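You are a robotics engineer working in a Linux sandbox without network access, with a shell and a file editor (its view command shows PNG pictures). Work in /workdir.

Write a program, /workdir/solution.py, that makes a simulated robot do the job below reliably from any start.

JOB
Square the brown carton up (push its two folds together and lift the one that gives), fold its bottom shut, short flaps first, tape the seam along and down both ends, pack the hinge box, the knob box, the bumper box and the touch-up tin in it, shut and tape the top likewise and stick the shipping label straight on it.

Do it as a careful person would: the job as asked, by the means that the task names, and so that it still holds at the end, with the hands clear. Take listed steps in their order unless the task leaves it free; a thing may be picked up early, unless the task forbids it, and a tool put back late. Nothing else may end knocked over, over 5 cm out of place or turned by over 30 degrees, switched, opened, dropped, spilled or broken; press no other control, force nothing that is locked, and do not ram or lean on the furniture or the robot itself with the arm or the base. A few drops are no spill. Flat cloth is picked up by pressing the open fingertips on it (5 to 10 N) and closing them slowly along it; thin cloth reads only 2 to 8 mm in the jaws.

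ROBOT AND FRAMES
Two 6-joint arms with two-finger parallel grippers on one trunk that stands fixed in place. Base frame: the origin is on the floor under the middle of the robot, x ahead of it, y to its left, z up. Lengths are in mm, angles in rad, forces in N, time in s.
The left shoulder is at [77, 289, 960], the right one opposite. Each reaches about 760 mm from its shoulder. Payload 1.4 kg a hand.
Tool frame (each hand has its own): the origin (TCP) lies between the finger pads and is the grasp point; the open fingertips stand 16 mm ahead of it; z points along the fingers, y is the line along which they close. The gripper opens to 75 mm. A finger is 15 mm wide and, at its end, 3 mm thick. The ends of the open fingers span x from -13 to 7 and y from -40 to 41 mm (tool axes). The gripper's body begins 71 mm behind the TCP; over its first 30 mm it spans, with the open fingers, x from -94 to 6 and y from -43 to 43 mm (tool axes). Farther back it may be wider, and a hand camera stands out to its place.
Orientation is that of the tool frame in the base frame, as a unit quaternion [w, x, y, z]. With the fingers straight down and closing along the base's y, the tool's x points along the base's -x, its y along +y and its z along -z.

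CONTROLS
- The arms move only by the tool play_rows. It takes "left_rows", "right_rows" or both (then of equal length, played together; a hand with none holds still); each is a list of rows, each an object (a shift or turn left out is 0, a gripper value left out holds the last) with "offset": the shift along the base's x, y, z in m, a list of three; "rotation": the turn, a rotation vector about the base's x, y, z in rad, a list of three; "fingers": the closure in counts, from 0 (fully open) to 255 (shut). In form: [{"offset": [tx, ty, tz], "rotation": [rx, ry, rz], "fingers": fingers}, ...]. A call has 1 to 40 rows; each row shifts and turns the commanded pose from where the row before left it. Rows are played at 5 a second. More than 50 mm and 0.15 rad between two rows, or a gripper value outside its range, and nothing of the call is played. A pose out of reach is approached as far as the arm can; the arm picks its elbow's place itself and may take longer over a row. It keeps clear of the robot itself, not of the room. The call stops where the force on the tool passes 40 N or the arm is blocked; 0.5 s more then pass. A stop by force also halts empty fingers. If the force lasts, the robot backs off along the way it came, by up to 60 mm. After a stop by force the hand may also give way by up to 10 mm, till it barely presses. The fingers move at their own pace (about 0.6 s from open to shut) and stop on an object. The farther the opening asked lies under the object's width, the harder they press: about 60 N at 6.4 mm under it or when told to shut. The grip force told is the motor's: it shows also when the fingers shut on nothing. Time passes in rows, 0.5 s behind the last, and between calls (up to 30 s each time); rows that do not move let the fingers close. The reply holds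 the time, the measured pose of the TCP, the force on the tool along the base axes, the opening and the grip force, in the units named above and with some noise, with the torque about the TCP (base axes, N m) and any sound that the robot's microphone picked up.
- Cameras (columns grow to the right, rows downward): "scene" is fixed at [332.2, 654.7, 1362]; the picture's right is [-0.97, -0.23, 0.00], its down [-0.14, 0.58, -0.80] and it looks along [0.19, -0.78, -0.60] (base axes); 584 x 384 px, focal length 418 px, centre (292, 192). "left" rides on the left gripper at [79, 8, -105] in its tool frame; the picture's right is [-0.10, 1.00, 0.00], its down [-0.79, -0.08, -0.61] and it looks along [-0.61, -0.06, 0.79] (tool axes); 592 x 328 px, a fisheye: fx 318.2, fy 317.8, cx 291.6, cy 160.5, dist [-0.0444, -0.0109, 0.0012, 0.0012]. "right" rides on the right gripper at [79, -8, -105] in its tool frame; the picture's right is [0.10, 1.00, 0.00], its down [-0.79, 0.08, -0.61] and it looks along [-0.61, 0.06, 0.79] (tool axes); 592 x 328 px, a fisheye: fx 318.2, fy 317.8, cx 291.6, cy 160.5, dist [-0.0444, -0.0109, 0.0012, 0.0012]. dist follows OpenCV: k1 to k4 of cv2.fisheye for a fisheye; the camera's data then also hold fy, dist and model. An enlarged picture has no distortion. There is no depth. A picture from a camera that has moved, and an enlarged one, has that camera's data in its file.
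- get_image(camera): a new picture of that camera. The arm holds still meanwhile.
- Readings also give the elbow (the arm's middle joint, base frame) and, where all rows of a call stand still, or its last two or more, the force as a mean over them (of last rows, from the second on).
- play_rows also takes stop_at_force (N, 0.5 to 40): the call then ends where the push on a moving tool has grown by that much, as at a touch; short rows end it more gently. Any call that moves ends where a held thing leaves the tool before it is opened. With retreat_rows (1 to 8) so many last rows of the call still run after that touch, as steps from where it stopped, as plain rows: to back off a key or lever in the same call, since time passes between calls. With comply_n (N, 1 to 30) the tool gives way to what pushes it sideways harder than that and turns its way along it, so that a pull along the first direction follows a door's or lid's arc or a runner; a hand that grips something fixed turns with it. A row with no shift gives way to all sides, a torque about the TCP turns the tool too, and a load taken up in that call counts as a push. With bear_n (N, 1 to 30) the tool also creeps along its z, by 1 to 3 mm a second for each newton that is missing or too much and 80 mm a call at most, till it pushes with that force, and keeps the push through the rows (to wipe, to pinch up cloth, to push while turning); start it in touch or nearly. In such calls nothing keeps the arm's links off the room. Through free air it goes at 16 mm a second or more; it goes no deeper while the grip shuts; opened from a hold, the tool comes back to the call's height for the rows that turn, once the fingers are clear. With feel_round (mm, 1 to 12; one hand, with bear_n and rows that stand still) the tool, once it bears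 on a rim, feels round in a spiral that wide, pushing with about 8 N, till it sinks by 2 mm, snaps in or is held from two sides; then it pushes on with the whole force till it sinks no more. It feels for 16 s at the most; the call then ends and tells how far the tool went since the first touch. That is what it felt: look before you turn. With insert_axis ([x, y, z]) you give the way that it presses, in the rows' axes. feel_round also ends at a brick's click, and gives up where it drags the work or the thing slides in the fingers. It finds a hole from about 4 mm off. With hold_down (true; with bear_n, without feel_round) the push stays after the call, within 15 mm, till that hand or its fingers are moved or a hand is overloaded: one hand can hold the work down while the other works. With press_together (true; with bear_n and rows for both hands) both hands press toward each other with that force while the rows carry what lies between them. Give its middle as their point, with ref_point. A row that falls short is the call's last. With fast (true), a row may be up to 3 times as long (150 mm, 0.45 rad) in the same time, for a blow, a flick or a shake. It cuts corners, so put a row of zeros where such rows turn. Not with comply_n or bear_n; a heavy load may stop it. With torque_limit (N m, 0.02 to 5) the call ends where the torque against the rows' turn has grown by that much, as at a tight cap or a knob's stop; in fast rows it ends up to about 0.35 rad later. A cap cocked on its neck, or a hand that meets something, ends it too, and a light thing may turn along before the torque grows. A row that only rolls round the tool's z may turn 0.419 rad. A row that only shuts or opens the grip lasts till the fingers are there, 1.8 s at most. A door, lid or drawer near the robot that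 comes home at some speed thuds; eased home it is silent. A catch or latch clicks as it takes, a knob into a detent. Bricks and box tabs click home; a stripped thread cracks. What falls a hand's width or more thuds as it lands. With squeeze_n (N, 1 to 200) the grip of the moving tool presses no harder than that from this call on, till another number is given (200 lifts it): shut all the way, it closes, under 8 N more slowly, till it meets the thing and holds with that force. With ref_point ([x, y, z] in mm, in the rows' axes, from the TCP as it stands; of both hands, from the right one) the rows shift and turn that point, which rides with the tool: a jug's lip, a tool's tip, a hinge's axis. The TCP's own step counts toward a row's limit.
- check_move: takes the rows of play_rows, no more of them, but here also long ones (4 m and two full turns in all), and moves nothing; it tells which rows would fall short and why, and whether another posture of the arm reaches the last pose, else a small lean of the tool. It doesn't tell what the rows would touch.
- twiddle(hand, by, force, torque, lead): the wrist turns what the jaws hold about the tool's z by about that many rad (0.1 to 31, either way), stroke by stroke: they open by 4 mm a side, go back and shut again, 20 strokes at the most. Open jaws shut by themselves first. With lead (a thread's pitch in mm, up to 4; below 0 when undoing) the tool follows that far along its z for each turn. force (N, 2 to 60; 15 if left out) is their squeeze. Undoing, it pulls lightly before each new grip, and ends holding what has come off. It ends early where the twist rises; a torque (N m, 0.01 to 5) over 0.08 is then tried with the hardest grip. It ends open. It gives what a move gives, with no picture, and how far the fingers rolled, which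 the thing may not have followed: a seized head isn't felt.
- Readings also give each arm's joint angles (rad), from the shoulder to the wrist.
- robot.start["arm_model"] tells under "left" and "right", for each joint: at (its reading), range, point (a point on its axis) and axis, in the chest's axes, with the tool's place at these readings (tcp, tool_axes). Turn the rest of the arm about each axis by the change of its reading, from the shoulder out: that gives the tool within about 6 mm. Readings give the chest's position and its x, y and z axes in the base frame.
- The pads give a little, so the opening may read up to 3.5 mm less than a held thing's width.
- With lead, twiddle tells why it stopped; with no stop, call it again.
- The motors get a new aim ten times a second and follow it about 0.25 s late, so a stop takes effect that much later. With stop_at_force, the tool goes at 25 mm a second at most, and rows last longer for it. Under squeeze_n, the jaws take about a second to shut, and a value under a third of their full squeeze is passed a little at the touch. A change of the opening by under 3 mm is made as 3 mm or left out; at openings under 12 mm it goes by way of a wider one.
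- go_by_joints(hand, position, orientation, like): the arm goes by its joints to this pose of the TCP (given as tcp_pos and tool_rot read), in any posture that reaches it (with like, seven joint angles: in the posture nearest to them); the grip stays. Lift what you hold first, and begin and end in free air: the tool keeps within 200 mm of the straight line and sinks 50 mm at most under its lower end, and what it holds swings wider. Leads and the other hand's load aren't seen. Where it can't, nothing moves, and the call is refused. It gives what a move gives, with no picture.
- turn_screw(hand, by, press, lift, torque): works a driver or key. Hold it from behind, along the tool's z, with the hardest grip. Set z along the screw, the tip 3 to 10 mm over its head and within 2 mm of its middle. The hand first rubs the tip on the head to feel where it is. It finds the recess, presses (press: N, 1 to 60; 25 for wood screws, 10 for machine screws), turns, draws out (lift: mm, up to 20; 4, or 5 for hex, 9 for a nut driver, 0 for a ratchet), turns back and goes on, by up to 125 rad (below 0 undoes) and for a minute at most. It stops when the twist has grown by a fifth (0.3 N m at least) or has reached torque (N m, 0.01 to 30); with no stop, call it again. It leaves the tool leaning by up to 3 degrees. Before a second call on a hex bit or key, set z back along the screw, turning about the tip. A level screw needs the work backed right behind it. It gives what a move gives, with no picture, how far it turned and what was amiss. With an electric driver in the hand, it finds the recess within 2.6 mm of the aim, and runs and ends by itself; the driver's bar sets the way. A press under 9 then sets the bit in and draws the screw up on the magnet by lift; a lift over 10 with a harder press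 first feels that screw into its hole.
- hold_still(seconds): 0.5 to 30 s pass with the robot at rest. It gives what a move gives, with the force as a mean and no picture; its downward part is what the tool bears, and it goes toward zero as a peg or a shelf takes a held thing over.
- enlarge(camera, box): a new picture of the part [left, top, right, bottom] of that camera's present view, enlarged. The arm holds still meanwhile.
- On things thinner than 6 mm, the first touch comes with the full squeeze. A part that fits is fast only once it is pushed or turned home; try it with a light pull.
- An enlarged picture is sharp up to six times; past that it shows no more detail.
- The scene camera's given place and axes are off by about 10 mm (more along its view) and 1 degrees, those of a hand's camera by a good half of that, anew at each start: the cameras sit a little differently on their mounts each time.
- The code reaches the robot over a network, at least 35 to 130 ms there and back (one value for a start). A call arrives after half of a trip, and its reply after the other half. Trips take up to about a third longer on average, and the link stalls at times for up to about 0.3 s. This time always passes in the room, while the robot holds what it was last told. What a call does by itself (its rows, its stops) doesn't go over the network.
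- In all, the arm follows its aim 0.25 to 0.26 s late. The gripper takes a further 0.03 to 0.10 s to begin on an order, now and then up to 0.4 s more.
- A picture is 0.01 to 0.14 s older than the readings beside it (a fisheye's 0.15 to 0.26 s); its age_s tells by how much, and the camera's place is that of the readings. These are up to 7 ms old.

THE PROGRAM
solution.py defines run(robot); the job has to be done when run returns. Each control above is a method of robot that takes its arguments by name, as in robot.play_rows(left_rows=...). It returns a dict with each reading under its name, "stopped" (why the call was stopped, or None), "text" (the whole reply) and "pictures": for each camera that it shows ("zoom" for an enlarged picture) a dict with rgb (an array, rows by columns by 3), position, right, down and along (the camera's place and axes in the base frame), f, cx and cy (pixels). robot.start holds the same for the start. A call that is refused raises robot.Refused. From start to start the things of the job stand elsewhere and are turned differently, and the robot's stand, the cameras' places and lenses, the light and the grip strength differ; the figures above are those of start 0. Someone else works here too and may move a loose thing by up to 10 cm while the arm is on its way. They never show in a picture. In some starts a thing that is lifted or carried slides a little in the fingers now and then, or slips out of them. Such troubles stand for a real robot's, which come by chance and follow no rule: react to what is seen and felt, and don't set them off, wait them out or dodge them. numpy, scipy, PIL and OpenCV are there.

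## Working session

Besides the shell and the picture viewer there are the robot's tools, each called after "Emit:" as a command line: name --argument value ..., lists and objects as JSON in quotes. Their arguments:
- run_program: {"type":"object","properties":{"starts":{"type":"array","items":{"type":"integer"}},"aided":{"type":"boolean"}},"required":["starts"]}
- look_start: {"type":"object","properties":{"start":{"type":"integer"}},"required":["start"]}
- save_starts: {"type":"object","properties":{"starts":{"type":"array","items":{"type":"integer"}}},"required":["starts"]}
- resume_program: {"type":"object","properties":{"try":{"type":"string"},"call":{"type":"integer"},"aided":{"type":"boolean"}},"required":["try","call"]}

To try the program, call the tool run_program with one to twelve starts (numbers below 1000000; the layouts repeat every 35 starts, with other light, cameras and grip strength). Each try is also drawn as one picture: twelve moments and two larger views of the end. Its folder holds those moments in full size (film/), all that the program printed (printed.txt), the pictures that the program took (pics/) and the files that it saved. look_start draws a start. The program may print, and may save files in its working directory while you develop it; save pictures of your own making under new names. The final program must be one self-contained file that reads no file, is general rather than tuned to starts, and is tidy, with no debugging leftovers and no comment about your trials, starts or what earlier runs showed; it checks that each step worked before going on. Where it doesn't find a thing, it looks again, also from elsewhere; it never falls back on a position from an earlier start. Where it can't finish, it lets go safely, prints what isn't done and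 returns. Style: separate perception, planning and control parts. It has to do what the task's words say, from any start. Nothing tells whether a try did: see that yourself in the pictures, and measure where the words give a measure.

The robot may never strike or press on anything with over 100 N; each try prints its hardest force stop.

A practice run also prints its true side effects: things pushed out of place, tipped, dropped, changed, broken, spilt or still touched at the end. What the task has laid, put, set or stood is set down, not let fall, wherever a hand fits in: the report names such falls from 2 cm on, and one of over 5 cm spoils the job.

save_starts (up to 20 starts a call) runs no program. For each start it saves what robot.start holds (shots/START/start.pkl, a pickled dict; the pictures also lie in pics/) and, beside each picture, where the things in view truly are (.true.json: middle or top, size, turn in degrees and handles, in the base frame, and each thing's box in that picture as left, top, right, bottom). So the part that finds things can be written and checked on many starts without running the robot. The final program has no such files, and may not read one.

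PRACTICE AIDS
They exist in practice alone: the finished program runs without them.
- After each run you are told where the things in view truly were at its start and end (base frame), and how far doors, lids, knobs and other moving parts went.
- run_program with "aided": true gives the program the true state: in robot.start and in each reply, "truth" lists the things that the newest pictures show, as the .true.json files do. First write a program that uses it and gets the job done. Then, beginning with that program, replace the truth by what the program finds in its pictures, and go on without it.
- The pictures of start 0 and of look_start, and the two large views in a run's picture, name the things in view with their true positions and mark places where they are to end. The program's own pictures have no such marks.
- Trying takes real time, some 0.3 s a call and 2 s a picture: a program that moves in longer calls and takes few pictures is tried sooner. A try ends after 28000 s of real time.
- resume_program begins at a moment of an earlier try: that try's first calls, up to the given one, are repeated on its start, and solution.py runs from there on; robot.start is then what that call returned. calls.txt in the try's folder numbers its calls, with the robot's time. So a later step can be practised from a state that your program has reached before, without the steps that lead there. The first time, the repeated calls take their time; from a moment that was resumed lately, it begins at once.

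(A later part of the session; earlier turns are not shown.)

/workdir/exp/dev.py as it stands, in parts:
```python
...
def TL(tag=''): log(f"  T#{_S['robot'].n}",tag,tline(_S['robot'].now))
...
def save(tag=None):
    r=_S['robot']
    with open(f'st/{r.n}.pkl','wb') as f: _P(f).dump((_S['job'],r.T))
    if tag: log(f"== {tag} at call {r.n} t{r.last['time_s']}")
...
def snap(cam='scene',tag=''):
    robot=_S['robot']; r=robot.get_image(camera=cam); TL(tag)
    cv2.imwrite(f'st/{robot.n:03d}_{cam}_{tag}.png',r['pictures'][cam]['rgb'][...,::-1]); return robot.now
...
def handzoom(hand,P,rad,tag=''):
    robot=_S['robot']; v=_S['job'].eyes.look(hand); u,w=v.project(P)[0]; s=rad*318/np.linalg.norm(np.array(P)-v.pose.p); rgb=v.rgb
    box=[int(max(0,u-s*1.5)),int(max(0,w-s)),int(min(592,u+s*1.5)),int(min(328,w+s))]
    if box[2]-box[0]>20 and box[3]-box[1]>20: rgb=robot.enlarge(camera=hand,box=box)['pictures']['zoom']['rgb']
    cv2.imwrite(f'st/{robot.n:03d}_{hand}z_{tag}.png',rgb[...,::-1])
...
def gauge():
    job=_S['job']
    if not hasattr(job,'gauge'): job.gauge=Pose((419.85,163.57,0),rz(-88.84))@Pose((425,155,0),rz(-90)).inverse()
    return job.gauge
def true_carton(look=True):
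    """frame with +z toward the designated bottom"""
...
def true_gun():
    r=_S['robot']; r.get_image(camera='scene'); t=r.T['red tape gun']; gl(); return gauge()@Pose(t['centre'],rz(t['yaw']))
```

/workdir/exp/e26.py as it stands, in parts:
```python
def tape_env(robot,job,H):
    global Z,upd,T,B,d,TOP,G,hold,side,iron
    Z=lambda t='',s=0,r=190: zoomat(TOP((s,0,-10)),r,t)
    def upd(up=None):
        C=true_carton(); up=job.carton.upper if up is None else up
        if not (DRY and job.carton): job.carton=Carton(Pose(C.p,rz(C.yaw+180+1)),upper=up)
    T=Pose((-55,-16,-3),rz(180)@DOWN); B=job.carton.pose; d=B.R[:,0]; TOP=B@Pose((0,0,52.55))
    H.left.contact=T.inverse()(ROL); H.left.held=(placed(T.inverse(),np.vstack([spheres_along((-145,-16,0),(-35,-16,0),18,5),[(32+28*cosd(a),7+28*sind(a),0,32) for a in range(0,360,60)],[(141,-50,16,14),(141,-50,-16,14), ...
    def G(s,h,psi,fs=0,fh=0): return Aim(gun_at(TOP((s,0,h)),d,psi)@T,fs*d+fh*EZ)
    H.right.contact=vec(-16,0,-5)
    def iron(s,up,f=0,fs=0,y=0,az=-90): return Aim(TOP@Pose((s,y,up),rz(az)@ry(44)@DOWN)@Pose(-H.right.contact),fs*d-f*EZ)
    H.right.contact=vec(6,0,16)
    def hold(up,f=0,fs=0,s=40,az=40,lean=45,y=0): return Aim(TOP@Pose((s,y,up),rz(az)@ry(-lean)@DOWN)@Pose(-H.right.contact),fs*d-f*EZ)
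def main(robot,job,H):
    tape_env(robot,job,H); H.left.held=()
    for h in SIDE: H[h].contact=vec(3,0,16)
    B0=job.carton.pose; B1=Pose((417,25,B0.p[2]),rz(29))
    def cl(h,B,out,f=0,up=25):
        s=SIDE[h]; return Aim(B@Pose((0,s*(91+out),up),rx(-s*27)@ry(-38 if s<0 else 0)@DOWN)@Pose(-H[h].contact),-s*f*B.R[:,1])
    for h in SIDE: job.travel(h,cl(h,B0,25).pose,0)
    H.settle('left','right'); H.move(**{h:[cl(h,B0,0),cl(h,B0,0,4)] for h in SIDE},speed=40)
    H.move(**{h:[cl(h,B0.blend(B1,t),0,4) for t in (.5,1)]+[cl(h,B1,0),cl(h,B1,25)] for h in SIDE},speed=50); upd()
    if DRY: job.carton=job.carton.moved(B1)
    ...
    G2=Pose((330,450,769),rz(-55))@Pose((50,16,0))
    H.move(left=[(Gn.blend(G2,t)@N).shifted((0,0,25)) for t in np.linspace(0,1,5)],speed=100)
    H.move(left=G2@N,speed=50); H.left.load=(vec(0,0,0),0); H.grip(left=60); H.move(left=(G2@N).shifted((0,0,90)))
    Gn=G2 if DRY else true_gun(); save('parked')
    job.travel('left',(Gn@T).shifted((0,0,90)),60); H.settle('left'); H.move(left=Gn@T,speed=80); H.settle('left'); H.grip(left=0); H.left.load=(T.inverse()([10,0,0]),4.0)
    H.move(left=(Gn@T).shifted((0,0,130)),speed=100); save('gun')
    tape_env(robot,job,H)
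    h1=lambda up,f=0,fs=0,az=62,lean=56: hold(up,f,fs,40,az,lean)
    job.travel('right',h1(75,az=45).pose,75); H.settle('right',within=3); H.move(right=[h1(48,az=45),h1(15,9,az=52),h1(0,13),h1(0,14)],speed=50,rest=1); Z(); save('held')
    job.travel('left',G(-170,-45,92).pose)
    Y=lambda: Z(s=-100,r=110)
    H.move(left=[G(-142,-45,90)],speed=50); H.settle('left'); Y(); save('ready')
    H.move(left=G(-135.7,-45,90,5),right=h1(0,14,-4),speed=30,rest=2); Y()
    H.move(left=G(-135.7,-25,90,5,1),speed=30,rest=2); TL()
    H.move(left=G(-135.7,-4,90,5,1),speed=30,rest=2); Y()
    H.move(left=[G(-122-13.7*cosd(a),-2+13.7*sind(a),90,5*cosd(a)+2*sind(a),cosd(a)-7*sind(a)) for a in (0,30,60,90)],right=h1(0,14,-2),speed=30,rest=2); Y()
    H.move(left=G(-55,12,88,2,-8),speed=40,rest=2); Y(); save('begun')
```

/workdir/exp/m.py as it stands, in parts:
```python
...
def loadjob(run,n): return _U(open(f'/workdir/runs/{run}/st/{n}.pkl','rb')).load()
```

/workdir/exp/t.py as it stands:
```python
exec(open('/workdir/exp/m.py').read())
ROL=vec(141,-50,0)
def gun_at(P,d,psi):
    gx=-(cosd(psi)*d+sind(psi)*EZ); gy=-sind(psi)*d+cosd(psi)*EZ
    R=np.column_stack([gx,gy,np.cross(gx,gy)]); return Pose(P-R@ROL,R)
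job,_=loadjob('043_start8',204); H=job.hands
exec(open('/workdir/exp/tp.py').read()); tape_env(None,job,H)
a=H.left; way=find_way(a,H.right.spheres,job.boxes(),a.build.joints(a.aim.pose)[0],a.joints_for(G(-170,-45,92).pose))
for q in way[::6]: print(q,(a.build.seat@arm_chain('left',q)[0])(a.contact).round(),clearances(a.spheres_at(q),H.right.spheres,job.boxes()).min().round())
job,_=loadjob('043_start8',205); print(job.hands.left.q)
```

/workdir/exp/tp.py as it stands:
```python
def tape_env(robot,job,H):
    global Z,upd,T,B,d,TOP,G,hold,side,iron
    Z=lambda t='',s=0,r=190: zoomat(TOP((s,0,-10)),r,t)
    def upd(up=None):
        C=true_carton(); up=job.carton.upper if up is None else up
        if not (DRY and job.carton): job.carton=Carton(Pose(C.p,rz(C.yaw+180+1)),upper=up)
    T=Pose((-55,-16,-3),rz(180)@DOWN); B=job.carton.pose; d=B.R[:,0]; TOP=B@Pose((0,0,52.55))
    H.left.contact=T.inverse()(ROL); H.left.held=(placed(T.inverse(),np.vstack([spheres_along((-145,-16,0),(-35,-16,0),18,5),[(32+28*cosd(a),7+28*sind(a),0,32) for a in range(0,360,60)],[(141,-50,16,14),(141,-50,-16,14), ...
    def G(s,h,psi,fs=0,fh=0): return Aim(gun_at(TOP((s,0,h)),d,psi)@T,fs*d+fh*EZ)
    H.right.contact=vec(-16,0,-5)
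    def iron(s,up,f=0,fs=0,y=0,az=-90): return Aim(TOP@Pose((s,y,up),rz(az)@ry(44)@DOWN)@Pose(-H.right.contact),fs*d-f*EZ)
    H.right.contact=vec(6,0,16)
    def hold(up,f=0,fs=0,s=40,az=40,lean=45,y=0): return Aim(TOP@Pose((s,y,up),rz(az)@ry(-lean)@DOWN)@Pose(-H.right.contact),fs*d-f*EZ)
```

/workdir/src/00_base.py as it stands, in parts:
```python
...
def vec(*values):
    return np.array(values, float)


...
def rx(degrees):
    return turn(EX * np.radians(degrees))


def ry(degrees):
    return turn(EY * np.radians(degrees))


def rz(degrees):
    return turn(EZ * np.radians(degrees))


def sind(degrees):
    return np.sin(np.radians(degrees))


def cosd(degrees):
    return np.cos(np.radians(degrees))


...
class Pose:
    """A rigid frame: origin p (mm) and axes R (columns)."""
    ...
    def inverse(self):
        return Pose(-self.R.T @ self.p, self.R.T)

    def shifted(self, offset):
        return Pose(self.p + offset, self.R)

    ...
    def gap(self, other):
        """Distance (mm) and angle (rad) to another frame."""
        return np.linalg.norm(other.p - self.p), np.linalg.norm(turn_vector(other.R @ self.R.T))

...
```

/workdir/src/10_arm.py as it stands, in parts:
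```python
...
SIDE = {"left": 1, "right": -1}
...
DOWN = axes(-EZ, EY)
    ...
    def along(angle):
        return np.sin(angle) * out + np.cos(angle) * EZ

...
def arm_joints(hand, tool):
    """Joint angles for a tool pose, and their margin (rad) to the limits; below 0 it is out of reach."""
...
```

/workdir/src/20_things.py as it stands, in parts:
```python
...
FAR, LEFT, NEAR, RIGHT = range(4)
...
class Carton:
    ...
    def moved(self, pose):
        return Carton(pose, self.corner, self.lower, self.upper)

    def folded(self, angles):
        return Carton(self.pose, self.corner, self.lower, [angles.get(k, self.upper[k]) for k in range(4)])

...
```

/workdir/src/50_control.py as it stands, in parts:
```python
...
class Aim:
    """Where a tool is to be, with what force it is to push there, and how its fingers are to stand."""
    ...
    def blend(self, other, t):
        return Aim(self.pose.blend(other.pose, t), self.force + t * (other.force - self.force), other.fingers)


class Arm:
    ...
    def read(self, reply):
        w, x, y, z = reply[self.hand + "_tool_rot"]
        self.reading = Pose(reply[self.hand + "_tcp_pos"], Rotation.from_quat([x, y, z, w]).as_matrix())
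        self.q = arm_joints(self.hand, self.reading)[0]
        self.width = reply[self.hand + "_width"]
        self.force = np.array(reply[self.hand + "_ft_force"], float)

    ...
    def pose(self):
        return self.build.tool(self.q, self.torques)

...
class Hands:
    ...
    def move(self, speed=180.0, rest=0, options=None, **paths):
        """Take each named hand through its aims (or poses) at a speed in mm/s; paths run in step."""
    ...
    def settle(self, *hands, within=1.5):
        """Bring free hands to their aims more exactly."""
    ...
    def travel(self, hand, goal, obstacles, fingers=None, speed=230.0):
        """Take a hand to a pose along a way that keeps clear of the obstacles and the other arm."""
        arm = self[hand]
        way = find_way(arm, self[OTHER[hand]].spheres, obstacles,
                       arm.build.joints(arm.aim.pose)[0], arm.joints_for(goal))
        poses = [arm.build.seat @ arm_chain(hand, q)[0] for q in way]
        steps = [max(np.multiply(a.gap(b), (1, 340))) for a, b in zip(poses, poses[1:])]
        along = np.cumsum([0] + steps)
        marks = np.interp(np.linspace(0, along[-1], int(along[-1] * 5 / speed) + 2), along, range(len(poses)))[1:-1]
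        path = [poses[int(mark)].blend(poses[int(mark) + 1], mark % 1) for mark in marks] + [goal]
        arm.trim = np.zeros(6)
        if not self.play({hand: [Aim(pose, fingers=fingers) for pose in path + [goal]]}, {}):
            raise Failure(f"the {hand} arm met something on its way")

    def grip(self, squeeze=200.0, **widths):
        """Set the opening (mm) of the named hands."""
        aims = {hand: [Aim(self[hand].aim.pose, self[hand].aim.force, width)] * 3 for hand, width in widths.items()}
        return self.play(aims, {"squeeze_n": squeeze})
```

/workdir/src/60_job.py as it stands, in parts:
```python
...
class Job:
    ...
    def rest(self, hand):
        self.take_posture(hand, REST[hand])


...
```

View /workdir/v/a.png

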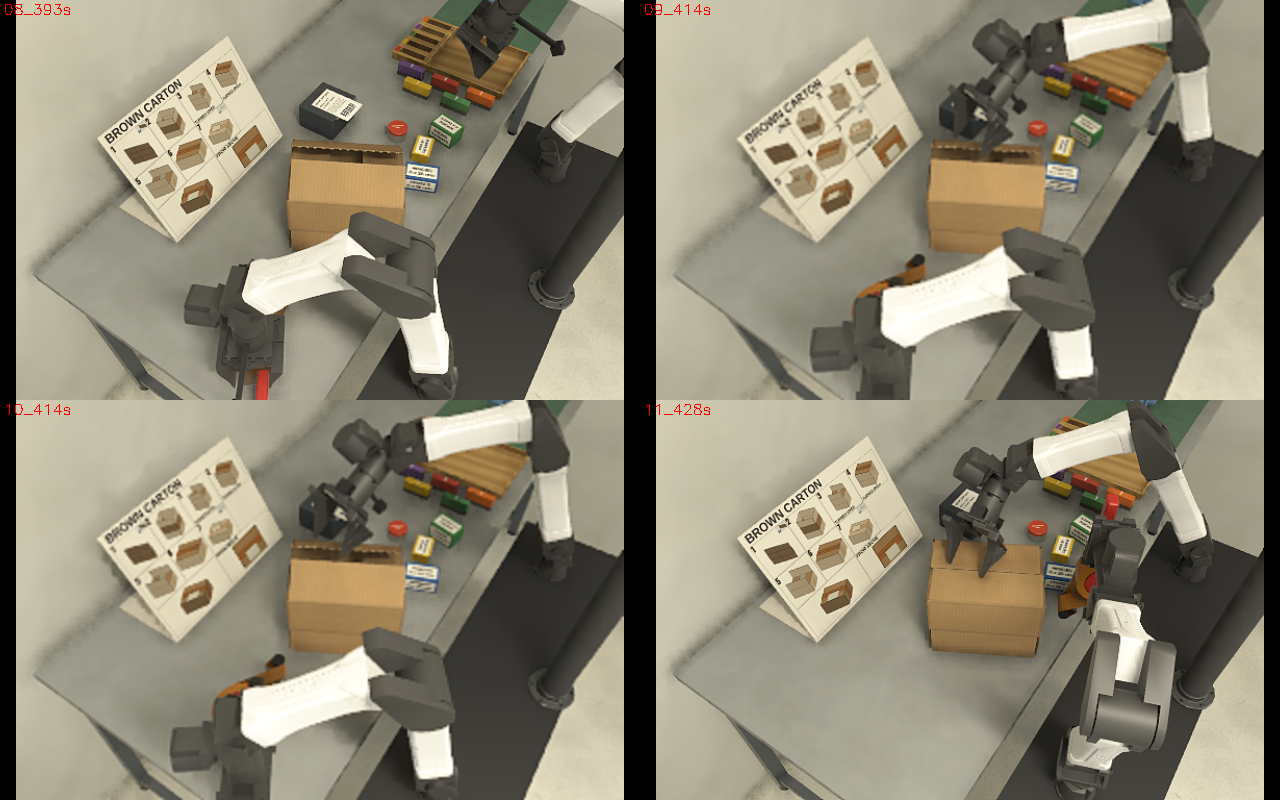

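```bash
cd /workdir && cat >> exp/t.py <<'E'
a=job.hands.left; print('gun by model',(job.gauge.inverse()@a.pose@T.inverse()).p, a.force)
job,_=loadjob('043_start8',204); H=job.hands; a=H.left
class R:
    def play_rows(s,**k):
        for i,r in enumerate(k['left_rows']):
            if i>27: print(i+1,np.array(r['offset'])*1000,np.array(r['rotation']))
        print(a.command.p,a.aim.pose.p,arm_joints('left',a.command)); sys.exit()
H.robot=R(); print(loadjob('043_start8',205)[0].hands.left.reading.p); job.travel('left',G(-170,-45,92).pose)
E
python3 exp/t.py | tail -14
```

```text
[ 1.22 -0.29  2.41 -0.57  1.78 -0.  ] [275. -67. 902.] 32.0
[ 1.26 -0.27  2.45 -0.59  1.75 -0.01]
gun by model [215.04 -87.23 994.01] [ 0.7  0.4 -1.7]
[ 215.6  -93.3 1074.7]
29 [ 11.43 -33.33 -28.87] [ 0.08  0.01 -0.01]
30 [  8.41 -31.51 -32.07] [ 0.08  0.01 -0.01]
31 [  5.39 -29.22 -35.02] [ 0.08  0.   -0.01]
32 [  2.35 -26.38 -37.74] [ 0.08 -0.   -0.01]
33 [ -0.58 -23.09 -40.11] [ 0.08 -0.   -0.01]
34 [ -3.35 -19.38 -42.09] [ 0.09 -0.01 -0.02]
35 [ -5.94 -15.25 -43.68] [ 0.09 -0.01 -0.02]
36 [ -8.28 -10.71 -44.83] [ 0.09 -0.01 -0.02]
37 [0. 0. 0.] [0. 0. 0.]
[ 217.13  -98.22 1128.86] [ 238.63  -85.96 1078.45] (array([ 1.27, -0.28,  2.43, -0.77,  1.75, -0.03]), np.float64(0.6222892251665373))
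```

```bash
cd /workdir && cat > exp/t.py <<'E'
exec(open('/workdir/exp/m.py').read())
for r,n in (('043',199),('043',203),('043',205),('040',198),('040',202),('039',161)):
    H=loadjob(r+'_start8',n)[0].hands
    for h in SIDE:
        a=H[h]; print(r,n,h,a.command.p-a.reading.p,round(a.command.gap(a.reading)[1],2),a.force)
E
python3 exp/t.py; grep -h "STOP" runs/*/log.txt | cut -c1-110 | sort | uniq -c | head -20
```

```text
043 199 left [ 8.14 -6.31 22.2 ] 0.07 [ 0.7  0.8 -6.6]
043 199 right [-5.49 -4.3  -0.93] 0.02 [0.1 0.5 0.5]
043 203 left [10.44 -4.11 21.3 ] 0.08 [ 2.5  2.7 -6.3]
043 203 right [-31.58 -39.98 -79.31] 0.3 [-5.2 -0.8 12.4]
043 205 left [0. 0. 0.] 0.0 [ 0.7  0.4 -1.7]
043 205 right [0. 0. 0.] 0.0 [-1.2 -0.7  2.4]
040 198 left [ 0.08 -4.29 29.01] 0.13 [ 1.7  0.7 -0.2]
040 198 right [-3.07 -1.23  0.94] 0.02 [1.1 0.4 1. ]
040 202 left [ 3.96  6.75 56.99] 0.16 [ 0.1 -1.4 -8.7]
040 202 right [-2.97 -1.23  1.04] 0.02 [0.9 0.4 0.4]
039 161 left [-20.36  17.75 -42.93] 0.19 [-4.8  2.7  7.5]
039 161 right [-16.55 -16.05 -46.1 ] 0.17 [-5.5 -4.3  8. ]
      1   STOP 140 stopped in row 2 (right hand): the force on the tool passed its limit at 40 N (the readings are fro
      1   STOP 16 stopped in row 27 (right hand): the force on the tool passed its limit at 46 N (the readings are fro
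      1   STOP 18 stopped in row 7 (right hand): the force on the tool passed its limit at 47 N (the readings are from
      1   STOP 205 stopped in row 37 (left hand): the arm was blocked; the commanded pose is now the measured one
      1   STOP 23 stopped in row 10 (right hand): the held thing left the tool; the commanded pose is now the measured
      1   STOP 75 stopped in row 5 (left hand): the force on the tool passed its limit at 40 N (the readings are from 
      1   STOP 76 stopped in row 5 (left hand): the force on the tool passed its limit at 40 N (the readings are from 
```

```bash
cd /workdir && python3 - <<'E'
s=open('src/50_control.py').read()
s=s.replace("""        marks = np.interp(np.linspace(0, along[-1], int(along[-1] * 5 / speed) + 2), along, range(len(poses)))[1:-1]
""","""        strides = np.cumsum([0.5] + [1] * int(along[-1] * 5 / speed - 0.8) + [0.7, 0.4, 0.2])
        marks = np.interp(strides[:-1] / strides[-1] * along[-1], along, range(len(poses)))
""")
open('src/50_control.py','w').write(s)
s=open('exp/e26.py').read()
a=s.index("    tape_env(robot,job,H); H.left.held=()"); b=s.index("    tape_env(robot,job,H)\n    h1")
s=s[:a]+s[b:]
a=s.index("    job.travel('right',h1(75"); b=s.index("    job.travel('left',G(-170")
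open('exp/e27.py','w').write(s[:a]+s[b:])
E
./mk e27 043_start8 204
```

```text
GAPS {} GUARD {205: 13}
dry ok, rows 88
```

Emit:
resume_program --try "043_start8" --call 204 --aided true

```text
start 8: the program ran to its end; ended at 445 s after 16 calls; force stops 0; side effects: parcel back bottom is still touched; parcel front bottom is still touched; parcel gun is still touched; picture: runs/044_start8/film.png
truly, at the start (base frame, mm): brown carton middle [425.0, 155.0, 742.0], turned -90.0 degrees; hinge box middle [325.0, -199.0, 762.0], turned -158.0 degrees; brown carton inside top [380.0, 155.0, 828.0], turned -90.0 degrees; knob box middle [343.0, -383.0, 765.0], turned -12.0 degrees; bumper box middle [368.0, -297.0, 754.0], turned 104.0 degrees; touch-up tin middle [454.0, -314.0, 758.0], turned -143.0 degrees; shipping label middle [615.0, -260.0, 815.0], turned -90.0 degrees; brown carton front bottom flap middle [331.0, 155.0, 742.0], turned to 0.0 degrees (shut 90.0, open 0.0); brown carton left bottom flap middle [335.0, 190.0, 749.0], turned to 0.0 degrees (shut 90.0, open 0.0); brown carton back bottom flap middle [331.0, -15.0, 752.0], turned to 0.0 degrees (shut 90.0, open 0.0); brown carton left wall middle [425.0, 190.0, 749.0], turned to 2.0 degrees (shut 90.0, open 0.0); brown carton back wall middle [425.0, -15.0, 752.0], turned to 178.0 degrees (shut 90.0, open 0.0); brown carton front top flap middle [519.0, 155.0, 742.0], turned to 0.0 degrees (shut 90.0, open 0.0); brown carton left top flap middle [515.0, 190.0, 749.0], turned to 0.0 degrees (shut 90.0, open 0.0); brown carton back top flap middle [519.0, -15.0, 752.0], turned to 0.0 degrees (shut 90.0, open 0.0); red tape gun middle [444.0, 402.0, 769.0], turned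 5.0 degrees
truly, at the end (base frame, mm): brown carton middle [376.0, 90.0, 876.0], turned -151.0 degrees; hinge box middle [325.0, -199.0, 762.0], turned -158.0 degrees; brown carton inside top [418.0, 14.0, 921.0], turned -151.0 degrees; knob box middle [343.0, -383.0, 765.0], turned -12.0 degrees; bumper box middle [368.0, -297.0, 754.0], turned 104.0 degrees; touch-up tin middle [454.0, -314.0, 758.0], turned -143.0 degrees; shipping label middle [615.0, -260.0, 815.0], turned -90.0 degrees; brown carton left bottom flap middle [491.0, 52.0, 920.0], turned to 94.6 degrees (shut 90.0, open 0.0); brown carton back bottom flap middle [445.0, -21.0, 927.0], turned to 90.4 degrees (shut 90.0, open 0.0); brown carton front bottom flap middle [397.0, 52.0, 927.0], turned to 90.4 degrees (shut 90.0, open 0.0); red tape gun middle [338.0, -33.0, 1083.0], turned -139.0 degrees; brown carton left wall middle [528.0, 74.0, 876.0], turned to 92.1 degrees (shut 90.0, open 0.0); brown carton back wall middle [465.0, -59.0, 876.0], turned to 87.9 degrees (shut 90.0, open 0.0); brown carton right bottom flap middle [351.0, -21.0, 920.0], turned to 94.8 degrees (shut 90.0, open 0.0); brown carton right wall middle [314.0, -43.0, 876.0], turned to 92.1 degrees (shut 90.0, open 0.0); brown carton left top flap middle [528.0, 74.0, 786.0], turned to -0.0 degrees (shut 90.0, open 0.0)
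truly, parts that move: brown carton front bottom flap turns from 90 (shut) to 0 (open) degrees: 0 at the start, 0 to 90.4 on the way, 90.4 at the end; brown carton left bottom flap turns from 90 (shut) to 0 (open) degrees: 0 at the start, 0 to 94.7 on the way, 94.6 at the end; brown carton back bottom flap turns from 90 (shut) to 0 (open) degrees: 0 at the start, 0 to 90.4 on the way, 90.4 at the end; brown carton left wall turns from 90 (shut) to 0 (open) degrees: 2 at the start, 2 to 92.1 on the way, 92.1 at the end; brown carton back wall turns from 90 (shut) to 0 (open) degrees: 178 at the start, 87.9 to 178 on the way, 87.9 at the end; brown carton front top flap turns from 90 (shut) to 0 (open) degrees: 0 at the start, 0 to 1.1 on the way, 0.6 at the end; brown carton left top flap turns from 90 (shut) to 0 (open) degrees: 0 at the start, 0 to 0 on the way, -0 at the end; brown carton back top flap turns from 90 (shut) to 0 (open) degrees: 0 at the start, 0 to 1.2 on the way, 1.2 at the end
```

```bash
cd /workdir && W=130 ./last . 3 0.7
```

```text
runs/044_start8/
#205 t428.5 l aim [272.1 -62.4 883.8] err [-7.   5.6 -9.2] [ 1.6  0.7 -1.5] P [ 1.6 -1.7 -1.1] w 21.8
#206 t429.9 l aim [296.1 -48.  883.8] err [ -1.7  11.1 -10.4] [1.7 0.5 0.6] P [ 0.8 -1.7 -0.7] w 21.8
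#208 t432.0 l aim [296.1 -48.  883.8] err [-2.3  5.  -5.6] [ 0.9  0.3 -0.2] P [ 1.  -1.7 -1.5] w 21.8
#209 t433.0 l aim [296.1 -48.  883.8] err [-1.9  2.8 -3.3] [ 0.4  0.3 -0.2] P [ 1.6 -2.5 -1.9] w 21.8
#210 t434.0 l aim [296.1 -48.  883.8] err [ 0.4 -0.6  0.9] [-0.2  0.3  0.4] P [ 1.6 -2.4 -1.8] w 21.8
  T#211  BBF=90 FBF=90 LBF=95 RBF=95 LTF=-0 BW=88 LW=92 RW=92 C=[376.0, 90.0, 876.0] yaw -151.0 tilt 90
== ready at call 211 t434.0
  TEXT 212 heard: rip
#212 t435.7 l aim [301.5 -44.8 883.8] err [4.4 2.9 0.8] [ 0.2 -0.2  1. ] P [ 5.1  0.5 -1.1] w 21.8
#212 t435.7 r aim [452.3  45.5 928.8] err [-0.8  2.9  2.4] [1.4 0.3 1.5] P [ -3.3  -2.3 -14.8] w 75.1
  T#213  BBF=90 FBF=90 LBF=95 RBF=95 LTF=-0 BW=88 LW=92 RW=92 C=[376.0, 90.0, 876.0] yaw -151.0 tilt 90
  TEXT 214 heard: rip
#214 t437.6 l aim [301.5 -44.8 903.8] err [ 9.  -4.4 10.6] [-1.4 -1.2  1. ] P [ 4.3  1.6 -0.2] w 21.8
  T#214  BBF=90 FBF=90 LBF=95 RBF=95 LTF=-0 BW=88 LW=92 RW=92 C=[376.0, 90.0, 876.0] yaw -151.0 tilt 90
#215 t439.4 l aim [301.5 -44.8 924.8] err [38.6 18.5 16.4] [ 0.9 -5.2  5. ] P [ 1.1  0.2 -0.2] w 21.8
  T#216  BBF=90 FBF=90 LBF=95 RBF=95 LTF=-0 BW=88 LW=92 RW=92 C=[376.0, 90.0, 876.0] yaw -151.0 tilt 90
  TEXT 217 heard: rip
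#217 t441.9 l aim [313.3 -37.8 940.5] err [26.4 21.   1.6] [ 2.7 -3.5  3.8] P [-0.1 -1.7 -7.1] w 21.8
#217 t441.9 r aim [452.3  45.5 928.8] err [-1.3  2.7  2.4] [1.4 0.4 1.6] P [ -1.5  -1.2 -14.9] w 75.1
  T#218  BBF=90 FBF=90 LBF=95 RBF=95 LTF=-0 BW=88 LW=92 RW=92 C=[376.0, 90.0, 876.0] yaw -151.0 tilt 90
  TEXT 219 heard: rip
#219 t444.9 l aim [370.8  -3.3 940.8] err [8.3 4.8 0.4] [ 0.5 -1.   0.9] P [ 2.1 -0.9 -8.2] w 21.8
  T#220  BBF=90 FBF=90 LBF=95 RBF=95 LTF=-0 BW=88 LW=92 RW=92 C=[376.0, 90.0, 876.0] yaw -151.0 tilt 90
== begun at call 220 t444.9
```

View /workdir/v/a.png

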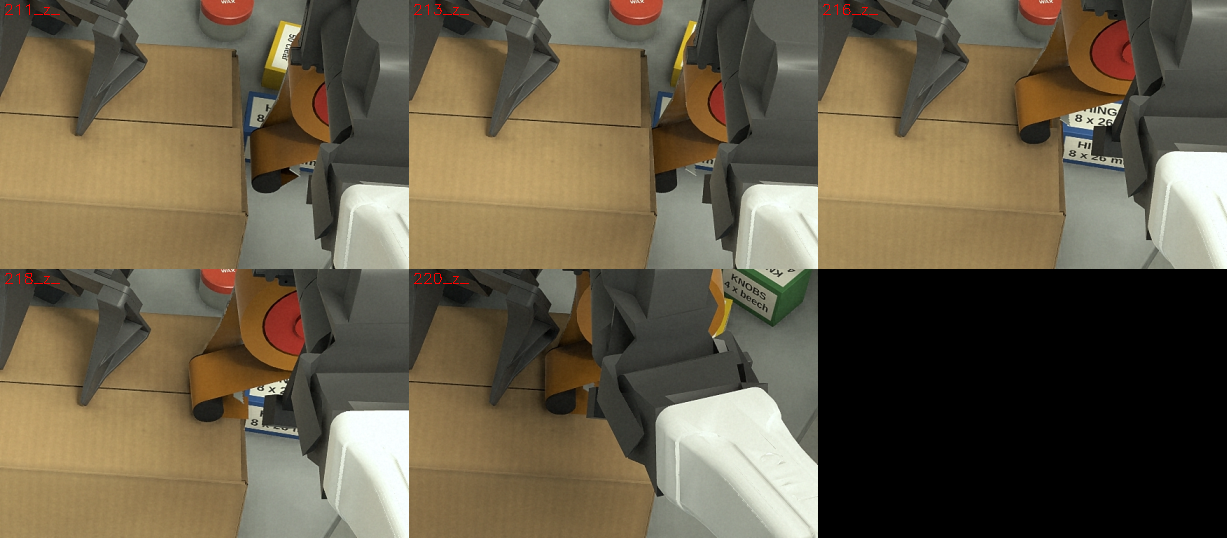

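```bash
cd /workdir && { cat exp/tp.py; cat <<'E'
def main(robot,job,H):
    tape_env(robot,job,H); job.carton=job.carton.folded({NEAR:90,FAR:90})
    h1=lambda up,f=0,fs=0,y=0,s=40: hold(up,f,fs,s,62,56,y)
    h2=lambda up,f=0,fs=0,y=-50: hold(up,f,fs,-20,55,50,y)
    H.move(left=G(-55,12,88,0,-10),right=[h1(0),h1(15),h1(15,y=-80),h2(15,y=-80)],speed=80,rest=2); Z(); snap('right')
    H.move(right=[h2(15,y=-60),h2(0,y=-60),h2(0,14,y=-60)],speed=60,rest=1); save('side')
    H.move(left=G(30,12,65,2,-8),speed=50,rest=2); snap('right')
    H.move(left=G(110,12,42,2,-8),speed=50,rest=2); Z(); save('along')
    H.move(left=[G(122+13.7*sind(a),-2+13.7*cosd(a),42,2*cosd(a)-3*sind(a),-4*cosd(a)-2*sind(a)) for a in (0,30,60,90)],speed=30,rest=2); TL()
    H.move(left=G(135.7,-30,42,-4,-2),right=h2(0,14,3,y=-60),speed=30,rest=2); TL()
    H.move(left=G(135.7,-60,42,-4,-2),speed=30,rest=2); Z(); save('down')
    H.move(left=G(136,-60,52,-5,-2),speed=30,rest=2); TL()
    H.move(left=G(141,-60,62,-6,-2),speed=30,rest=2); Z()
    H.move(left=G(175,-60,62),right=h2(0,14,0,y=-60),speed=30,rest=2); Z(); save('off')
E
} > exp/e28.py; ./mk e28 044_start8 220
```

```text
GAPS {224: 3, 225: 1} GUARD {}
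dry ok, rows 114
```

```bash
cd /workdir && sed -i 's/-20,55,50,y/-20,65,52,y/; s/y=-60/y=-63/g' exp/e28.py && ./mk e28 044_start8 220
```

```text
GAPS {} GUARD {}
dry ok, rows 114
```

Emit:
resume_program --try "044_start8" --call 220 --aided true

```text
start 8: the program ran to its end; ended at 475 s after 17 calls; force stops 0; side effects: parcel back bottom is still touched; parcel gun is still touched; picture: runs/045_start8/film.png
truly, at the start (base frame, mm): brown carton middle [425.0, 155.0, 742.0], turned -90.0 degrees; hinge box middle [325.0, -199.0, 762.0], turned -158.0 degrees; brown carton inside top [380.0, 155.0, 828.0], turned -90.0 degrees; knob box middle [343.0, -383.0, 765.0], turned -12.0 degrees; bumper box middle [368.0, -297.0, 754.0], turned 104.0 degrees; touch-up tin middle [454.0, -314.0, 758.0], turned -143.0 degrees; shipping label middle [615.0, -260.0, 815.0], turned -90.0 degrees; brown carton front bottom flap middle [331.0, 155.0, 742.0], turned to 0.0 degrees (shut 90.0, open 0.0); brown carton left bottom flap middle [335.0, 190.0, 749.0], turned to 0.0 degrees (shut 90.0, open 0.0); brown carton back bottom flap middle [331.0, -15.0, 752.0], turned to 0.0 degrees (shut 90.0, open 0.0); brown carton left wall middle [425.0, 190.0, 749.0], turned to 2.0 degrees (shut 90.0, open 0.0); brown carton back wall middle [425.0, -15.0, 752.0], turned to 178.0 degrees (shut 90.0, open 0.0); brown carton front top flap middle [519.0, 155.0, 742.0], turned to 0.0 degrees (shut 90.0, open 0.0); brown carton left top flap middle [515.0, 190.0, 749.0], turned to 0.0 degrees (shut 90.0, open 0.0); brown carton back top flap middle [519.0, -15.0, 752.0], turned to 0.0 degrees (shut 90.0, open 0.0); red tape gun middle [444.0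, 402.0, 769.0], turned 5.0 degrees
truly, at the end (base frame, mm): brown carton middle [376.0, 90.0, 876.0], turned -151.0 degrees; hinge box middle [325.0, -199.0, 762.0], turned -158.0 degrees; brown carton inside top [418.0, 14.0, 921.0], turned -151.0 degrees; knob box middle [343.0, -383.0, 765.0], turned -12.0 degrees; bumper box middle [368.0, -297.0, 754.0], turned 104.0 degrees; touch-up tin middle [454.0, -314.0, 758.0], turned -143.0 degrees; shipping label middle [615.0, -260.0, 815.0], turned -90.0 degrees; brown carton back bottom flap middle [444.0, -21.0, 927.0], turned to 90.4 degrees (shut 90.0, open 0.0); brown carton back wall middle [465.0, -59.0, 876.0], turned to 87.9 degrees (shut 90.0, open 0.0); red tape gun middle [594.0, 113.0, 1019.0], turned -150.0 degrees; brown carton right bottom flap middle [351.0, -21.0, 920.0], turned to 94.8 degrees (shut 90.0, open 0.0); brown carton front bottom flap middle [397.0, 53.0, 927.0], turned to 90.3 degrees (shut 90.0, open 0.0); brown carton left bottom flap middle [490.0, 52.0, 920.0], turned to 94.6 degrees (shut 90.0, open 0.0); brown carton right wall middle [314.0, -43.0, 876.0], turned to 92.1 degrees (shut 90.0, open 0.0); brown carton back top flap middle [465.0, -58.0, 783.0], turned to 1.0 degrees (shut 90.0, open 0.0); brown carton left wall middle [527.0, 74.0, 876.0], turned to 92.1 degrees (shut 90.0, open 0.0)
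truly, parts that move: brown carton front bottom flap turns from 90 (shut) to 0 (open) degrees: 0 at the start, 0 to 90.4 on the way, 90.3 at the end; brown carton left bottom flap turns from 90 (shut) to 0 (open) degrees: 0 at the start, 0 to 94.6 on the way, 94.6 at the end; brown carton back bottom flap turns from 90 (shut) to 0 (open) degrees: 0 at the start, 0 to 90.4 on the way, 90.4 at the end; brown carton left wall turns from 90 (shut) to 0 (open) degrees: 2 at the start, 2 to 92.1 on the way, 92.1 at the end; brown carton back wall turns from 90 (shut) to 0 (open) degrees: 178 at the start, 87.9 to 178 on the way, 87.9 at the end; brown carton front top flap turns from 90 (shut) to 0 (open) degrees: 0 at the start, 0 to 0 on the way, 0 at the end; brown carton left top flap turns from 90 (shut) to 0 (open) degrees: 0 at the start, 0 to 0 on the way, -0 at the end; brown carton back top flap turns from 90 (shut) to 0 (open) degrees: 0 at the start, 0 to 1.2 on the way, 1 at the end
```

```bash
cd /workdir && W=130 ./last . 3 0.7
```

```text
runs/045_start8/
#221 t448.7 l aim [370.8  -3.3 940.8] err [8.6 3.3 1.7] [ 0.1 -0.9  1. ] P [  0.3  -1.4 -10. ] w 21.8
#221 t448.7 r aim [441.9 -54.  943.8] err [ 0.7  0.7 -3.5] [0.3 0.2 0.3] P [ 0.   0.2 -0.3] w 75.1
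  T#222  BBF=90 FBF=90 LBF=95 RBF=95 BTF=1 BW=88 LW=92 RW=92 C=[376.0, 90.0, 876.0] yaw -151.0 tilt 90
  T#223  BBF=90 FBF=90 LBF=95 RBF=95 BTF=1 BW=88 LW=92 RW=92 C=[376.0, 90.0, 876.0] yaw -151.0 tilt 90
#224 t451.2 r aim [433.2 -39.4 928.8] err [2.9 4.7 3.3] [ 1.  -0.2  0.2] P [ -0.2  -0.6 -15.1] w 74.8
== side at call 224 t451.2
  TEXT 225 heard: rip, rip, rip
#225 t455.7 l aim [443.7  40.3 940.8] err [29.5  9.9 -0.8] [ 1.1 -4.   2.6] P [ 0.8 -0.5 -6.8] w 21.8
  T#226  BBF=90 FBF=90 LBF=95 RBF=95 BTF=1 BW=88 LW=92 RW=92 C=[376.0, 91.0, 876.0] yaw -151.0 tilt 90
  TEXT 227 heard: rip
#227 t459.9 l aim [512.3  81.4 940.8] err [ 39.5  23.6 -48.5] [ 5.  -6.   3.1] P [-0.3 -0.9 -0.2] w 21.8
  T#228  BBF=90 FBF=90 LBF=95 RBF=95 BTF=1 BW=88 LW=92 RW=92 C=[376.0, 90.0, 876.0] yaw -151.0 tilt 90
== along at call 228 t459.9
#229 t462.8 l aim [534.4  94.6 926.8] err [  2.6   4.  -17.4] [ 1.  -0.9 -1. ] P [-2.2 -2.1  0.8] w 21.8
  T#229  BBF=90 FBF=90 LBF=95 RBF=95 BTF=1 BW=88 LW=92 RW=92 C=[376.0, 90.0, 876.0] yaw -151.0 tilt 90
#230 t464.8 l aim [534.4  94.6 898.8] err [  2.1   4.2 -15.9] [ 0.7 -0.7 -0.9] P [-3.  -2.6  0.3] w 21.8
#230 t464.8 r aim [433.2 -39.4 928.8] err [4.8 7.7 3. ] [ 1.6 -0.3 -0.1] P [  2.2  -0.  -14.6] w 75.1
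  T#230  BBF=90 FBF=90 LBF=95 RBF=95 BTF=1 BW=88 LW=92 RW=92 C=[376.0, 90.0, 876.0] yaw -151.0 tilt 90
#231 t466.8 l aim [534.4  94.6 868.8] err [  2.3   3.8 -13.1] [ 0.7 -0.5 -0.8] P [-3.1 -2.7 -0. ] w 21.8
  T#232  BBF=90 FBF=90 LBF=95 RBF=95 BTF=1 BW=88 LW=92 RW=92 C=[376.0, 90.0, 876.0] yaw -151.0 tilt 90
== down at call 232 t466.8
#233 t469.5 l aim [534.7  94.8 868.8] err [ 5.2  2.9 -5.8] [-0.6  1.1  1.8] P [-4.2 -2.9 -2.5] w 21.8
  T#233  BBF=90 FBF=90 LBF=95 RBF=95 BTF=1 BW=88 LW=92 RW=92 C=[376.0, 90.0, 876.0] yaw -151.0 tilt 90
  TEXT 234 heard: snap
#234 t472.1 l aim [538.9  97.3 868.8] err [8.1 2.3 5.2] [-1.  -0.   1.4] P [-4.6 -4.  -4.3] w 21.8
  T#235  BBF=90 FBF=90 LBF=95 RBF=95 BTF=1 BW=88 LW=92 RW=92 C=[376.0, 90.0, 876.0] yaw -151.0 tilt 90
#236 t474.4 l aim [568.1 114.8 868.8] err [5.6 1.9 0.5] [-0.1 -0.9 -0.8] P [ 0.3 -1.2 -0.3] w 21.8
#236 t474.4 r aim [433.2 -39.4 928.8] err [5.2 8.7 3.2] [ 1.8 -0.4 -0.2] P [ -0.4  -1.8 -14.4] w 75.1
  T#237  BBF=90 FBF=90 LBF=95 RBF=95 BTF=1 BW=88 LW=92 RW=92 C=[376.0, 90.0, 876.0] yaw -151.0 tilt 90
== off at call 237 t474.4
```

View /workdir/v/a.png

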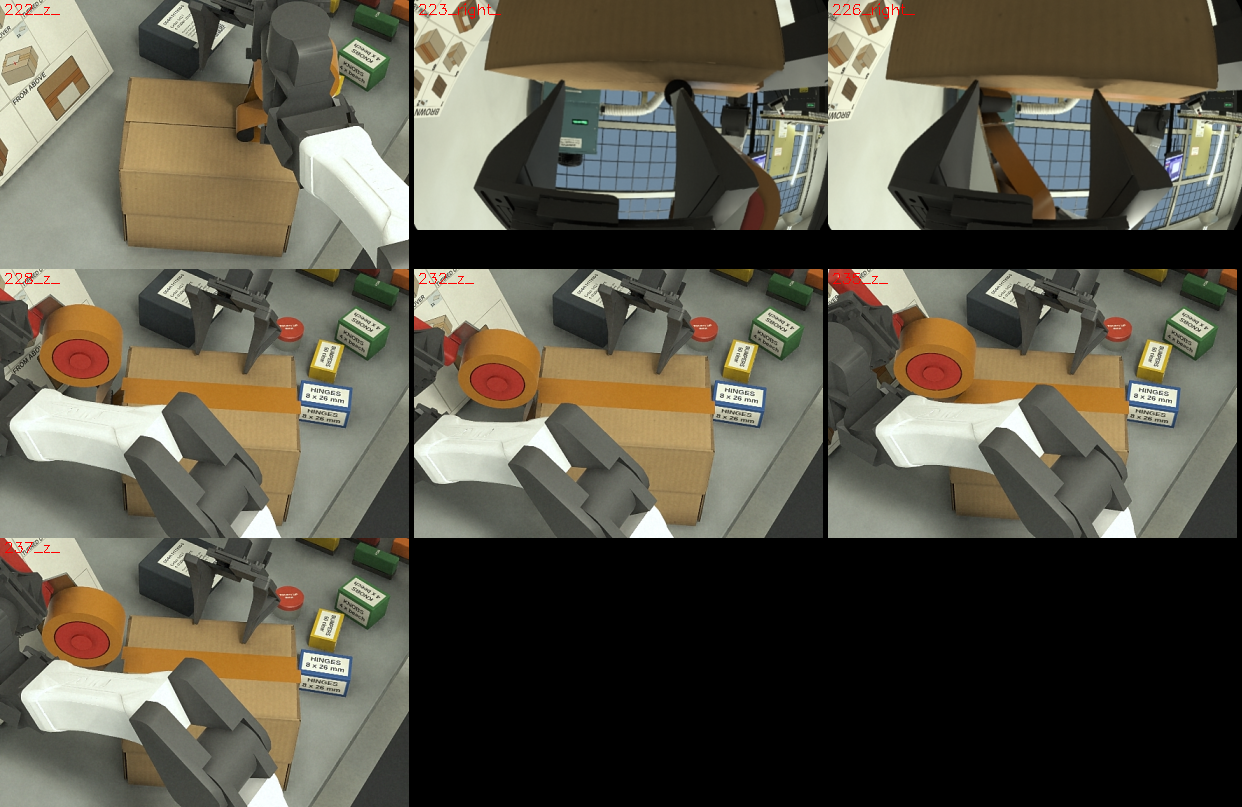

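```bash
cd /workdir
{ cat exp/tp.py; cat <<'E'
def main(robot,job,H):
    tape_env(robot,job,H); job.carton=job.carton.folded({NEAR:90,FAR:90})
    h2=lambda up,f=0,fs=0,y=-63: hold(up,f,fs,-20,65,52,y)
    H.move(right=[h2(0),h2(30,y=-80)],speed=80); Z(); job.rest('right')
    G2=Pose((330,450,769),rz(-55))@Pose((50,16,0))
    job.travel('left',(G2@T).shifted((0,0,100))); H.settle('left'); H.move(left=G2@T,speed=50); H.left.load=(vec(0,0,0),0); H.left.held=(); H.grip(left=60); H.move(left=(G2@T).shifted((0,0,90))); true_gun(); save('parked')
    for h in SIDE: H[h].contact=vec(3,0,16)
    B0=job.carton.pose; B1=Pose((417,25,B0.p[2]),rz(50))
    def cl(h,B,out,f=0,up=25):
        s=SIDE[h]; return Aim(B@Pose((0,s*(91+out),up),rx(-s*27)@ry(-38 if s<0 else 0)@DOWN)@Pose(-H[h].contact),-s*f*B.R[:,1])
    def ce(h,B,out,f=0,up=25):
        s=SIDE[h]; return Aim(Pose(B((s*(126+out),0,up)),rz(0.7*(B.yaw-90))@rx(-s*27)@ry(-20 if s>0 else 0)@DOWN)@Pose(-H[h].contact),-s*f*B.R[:,0])
    for c,B0,B1 in ((cl,B0,B1),(ce,B1,Pose(B1.p+(0,25,0),rz(90)))):
        job.carton=job.carton.moved(B0)
        for h in SIDE: job.travel(h,c(h,B0,25).pose,0)
        H.settle('left','right'); H.move(**{h:[c(h,B0,0),c(h,B0,0,4)] for h in SIDE},speed=40)
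        H.move(**{h:[c(h,B0.blend(B1,t),0,4) for t in (.33,.67,1)]+[c(h,B1,0),c(h,B1,25)] for h in SIDE},speed=50); true_carton()
    job.carton=job.carton.moved(B1); upd(); job.rest('left'); Z(s=124,r=100)
    job.travel('right',Pose((417,-220,980),rz(90)@ry(0)@DOWN),75); handzoom('right',B1((-124,0,0)),100); job.rest('right'); save('az90')
E
} > exp/e29.py; ./mk e29 045_start8 237
```

```text
GAPS {} GUARD {}
dry ok, rows 230
```

Emit:
resume_program --try "045_start8" --call 237 --aided true

```text
start 8: the program ran to its end; ended at 541 s after 36 calls; force stops 0; side effects: none; picture: runs/046_start8/film.png
truly, at the start (base frame, mm): brown carton middle [425.0, 155.0, 742.0], turned -90.0 degrees; hinge box middle [325.0, -199.0, 762.0], turned -158.0 degrees; brown carton inside top [380.0, 155.0, 828.0], turned -90.0 degrees; knob box middle [343.0, -383.0, 765.0], turned -12.0 degrees; bumper box middle [368.0, -297.0, 754.0], turned 104.0 degrees; touch-up tin middle [454.0, -314.0, 758.0], turned -143.0 degrees; shipping label middle [615.0, -260.0, 815.0], turned -90.0 degrees; brown carton front bottom flap middle [331.0, 155.0, 742.0], turned to 0.0 degrees (shut 90.0, open 0.0); brown carton left bottom flap middle [335.0, 190.0, 749.0], turned to 0.0 degrees (shut 90.0, open 0.0); brown carton back bottom flap middle [331.0, -15.0, 752.0], turned to 0.0 degrees (shut 90.0, open 0.0); brown carton left wall middle [425.0, 190.0, 749.0], turned to 2.0 degrees (shut 90.0, open 0.0); brown carton back wall middle [425.0, -15.0, 752.0], turned to 178.0 degrees (shut 90.0, open 0.0); brown carton front top flap middle [519.0, 155.0, 742.0], turned to 0.0 degrees (shut 90.0, open 0.0); brown carton left top flap middle [515.0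, 190.0, 749.0], turned to 0.0 degrees (shut 90.0, open 0.0); brown carton back top flap middle [519.0, -15.0, 752.0], turned to 0.0 degrees (shut 90.0, open 0.0); red tape gun middle [444.0, 402.0, 769.0], turned 5.0 degrees
truly, at the end (base frame, mm): brown carton middle [334.0, 46.0, 876.0], turned -93.0 degrees; hinge box middle [325.0, -199.0, 762.0], turned -158.0 degrees; brown carton inside top [421.0, 42.0, 921.0], turned -93.0 degrees; knob box middle [343.0, -383.0, 765.0], turned -12.0 degrees; bumper box middle [368.0, -297.0, 754.0], turned 104.0 degrees; touch-up tin middle [454.0, -314.0, 758.0], turned -143.0 degrees; shipping label middle [615.0, -260.0, 815.0], turned -90.0 degrees; brown carton left wall middle [426.0, 167.0, 876.0], turned to 92.1 degrees (shut 90.0, open 0.0); red tape gun middle [383.0, 410.0, 769.0], turned -56.0 degrees; brown carton right wall middle [415.0, -77.0, 876.0], turned to 92.1 degrees (shut 90.0, open 0.0); brown carton right bottom flap middle [415.0, -34.0, 920.0], turned to 94.7 degrees (shut 90.0, open 0.0); brown carton front bottom flap middle [377.0, 44.0, 927.0], turned to 90.3 degrees (shut 90.0, open 0.0); brown carton left top flap middle [426.0, 167.0, 787.0], turned to -0.0 degrees (shut 90.0, open 0.0); green profile block middle [370.0, -500.0, 761.0], turned -90.0 degrees; brown carton back bottom flap middle [464.0, 46.0, 927.0], turned to 90.3 degrees (shut 90.0, open 0.0); orange profile block middle [320.0, -558.0, 761.0], turned -90.0 degrees
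truly, parts that move: brown carton front bottom flap turns from 90 (shut) to 0 (open) degrees: 0 at the start, 0 to 90.4 on the way, 90.3 at the end; brown carton left bottom flap turns from 90 (shut) to 0 (open) degrees: 0 at the start, 0 to 94.6 on the way, 94.5 at the end; brown carton back bottom flap turns from 90 (shut) to 0 (open) degrees: 0 at the start, 0 to 90.4 on the way, 90.3 at the end; brown carton left wall turns from 90 (shut) to 0 (open) degrees: 2 at the start, 2 to 92.1 on the way, 92.1 at the end; brown carton back wall turns from 90 (shut) to 0 (open) degrees: 178 at the start, 87.9 to 178 on the way, 87.9 at the end; brown carton front top flap turns from 90 (shut) to 0 (open) degrees: 0 at the start, 0 to 0.5 on the way, 0.2 at the end; brown carton left top flap turns from 90 (shut) to 0 (open) degrees: 0 at the start, 0 to 0 on the way, -0 at the end; brown carton back top flap turns from 90 (shut) to 0 (open) degrees: 0 at the start, 0 to 1.2 on the way, 0.8 at the end
```

```bash
cd /workdir && W=130 ./last 'T#|STOP|TEXT|==|ERR|  C|gun|Fail' 3 0.7
```

```text
runs/046_start8/
  T#239  BBF=90 FBF=90 LBF=95 RBF=95 BTF=1 BW=88 LW=92 RW=92 C=[376.0, 90.0, 876.0] yaw -151.0 tilt 90
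   gun [383.0, 410.0, 769.0] -56.0 0 [[317.0, 478.0, 769.0]]
== parked at call 249 t495.9
  C [418.3  26.4 876.2] x [-65.7 -75.4   0. ] z [  0.   0. 100.] BBF=90 FBF=90 LBF=94 RBF=95 BTF=1 FTF=0 BW=88 LW=92 RW=92 C=[354.
  C [418.4  50.5 876.3] x [  -2.6 -100.    -0. ] z [ -0.1   0.  100. ] BBF=90 FBF=90 LBF=94 RBF=95 LTF=-0 RTF=-0 BW=88 LW=92 RW=92
  C [418.4  50.5 876.3] x [  -2.6 -100.    -0. ] z [ -0.1   0.  100. ] BBF=90 FBF=90 LBF=94 RBF=95 LTF=-0 RTF=-0 BW=88 LW=92 RW=92
  T#268  BBF=90 FBF=90 LBF=94 RBF=95 BTF=1 FTF=0 BW=88 LW=92 RW=92 C=[334.0, 43.0, 876.0] yaw -93.0 tilt 90
== az90 at call 273 t540.8
```

View /workdir/v/a.png

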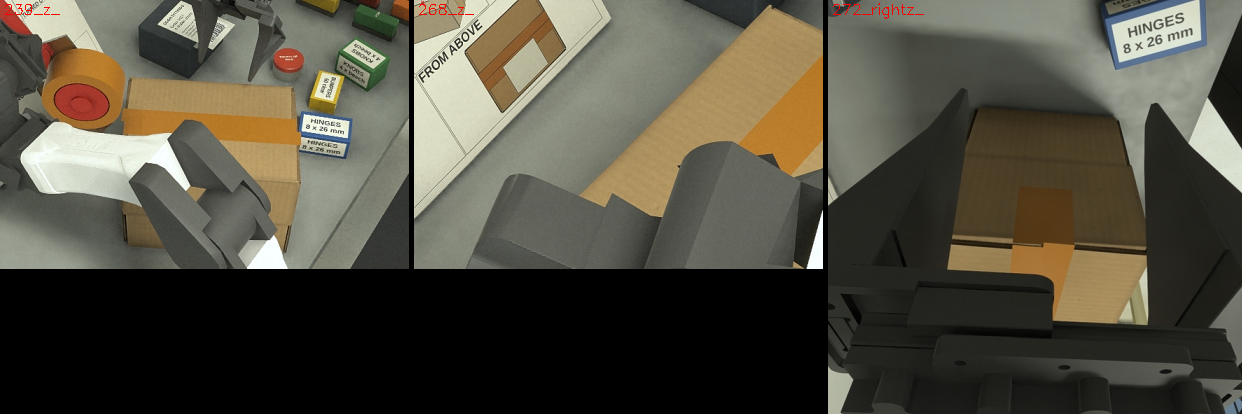

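```bash
cd /workdir && { cat exp/tp.py; cat <<'E'
def main(robot,job,H):
    B=job.carton.pose
    for h,s in SIDE.items():
        job.travel(h,Pose((417,50+s*215,925),rz(-s*90)@DOWN),75); handzoom(h,B((s*124,0,10)),80);  handzoom(h,B((s*124,0,50)),30); job.rest(h)
E
} > exp/e30.py; ./mk e30 046_start8 273
```

```text
GAPS {} GUARD {}
dry ok, rows 62
```

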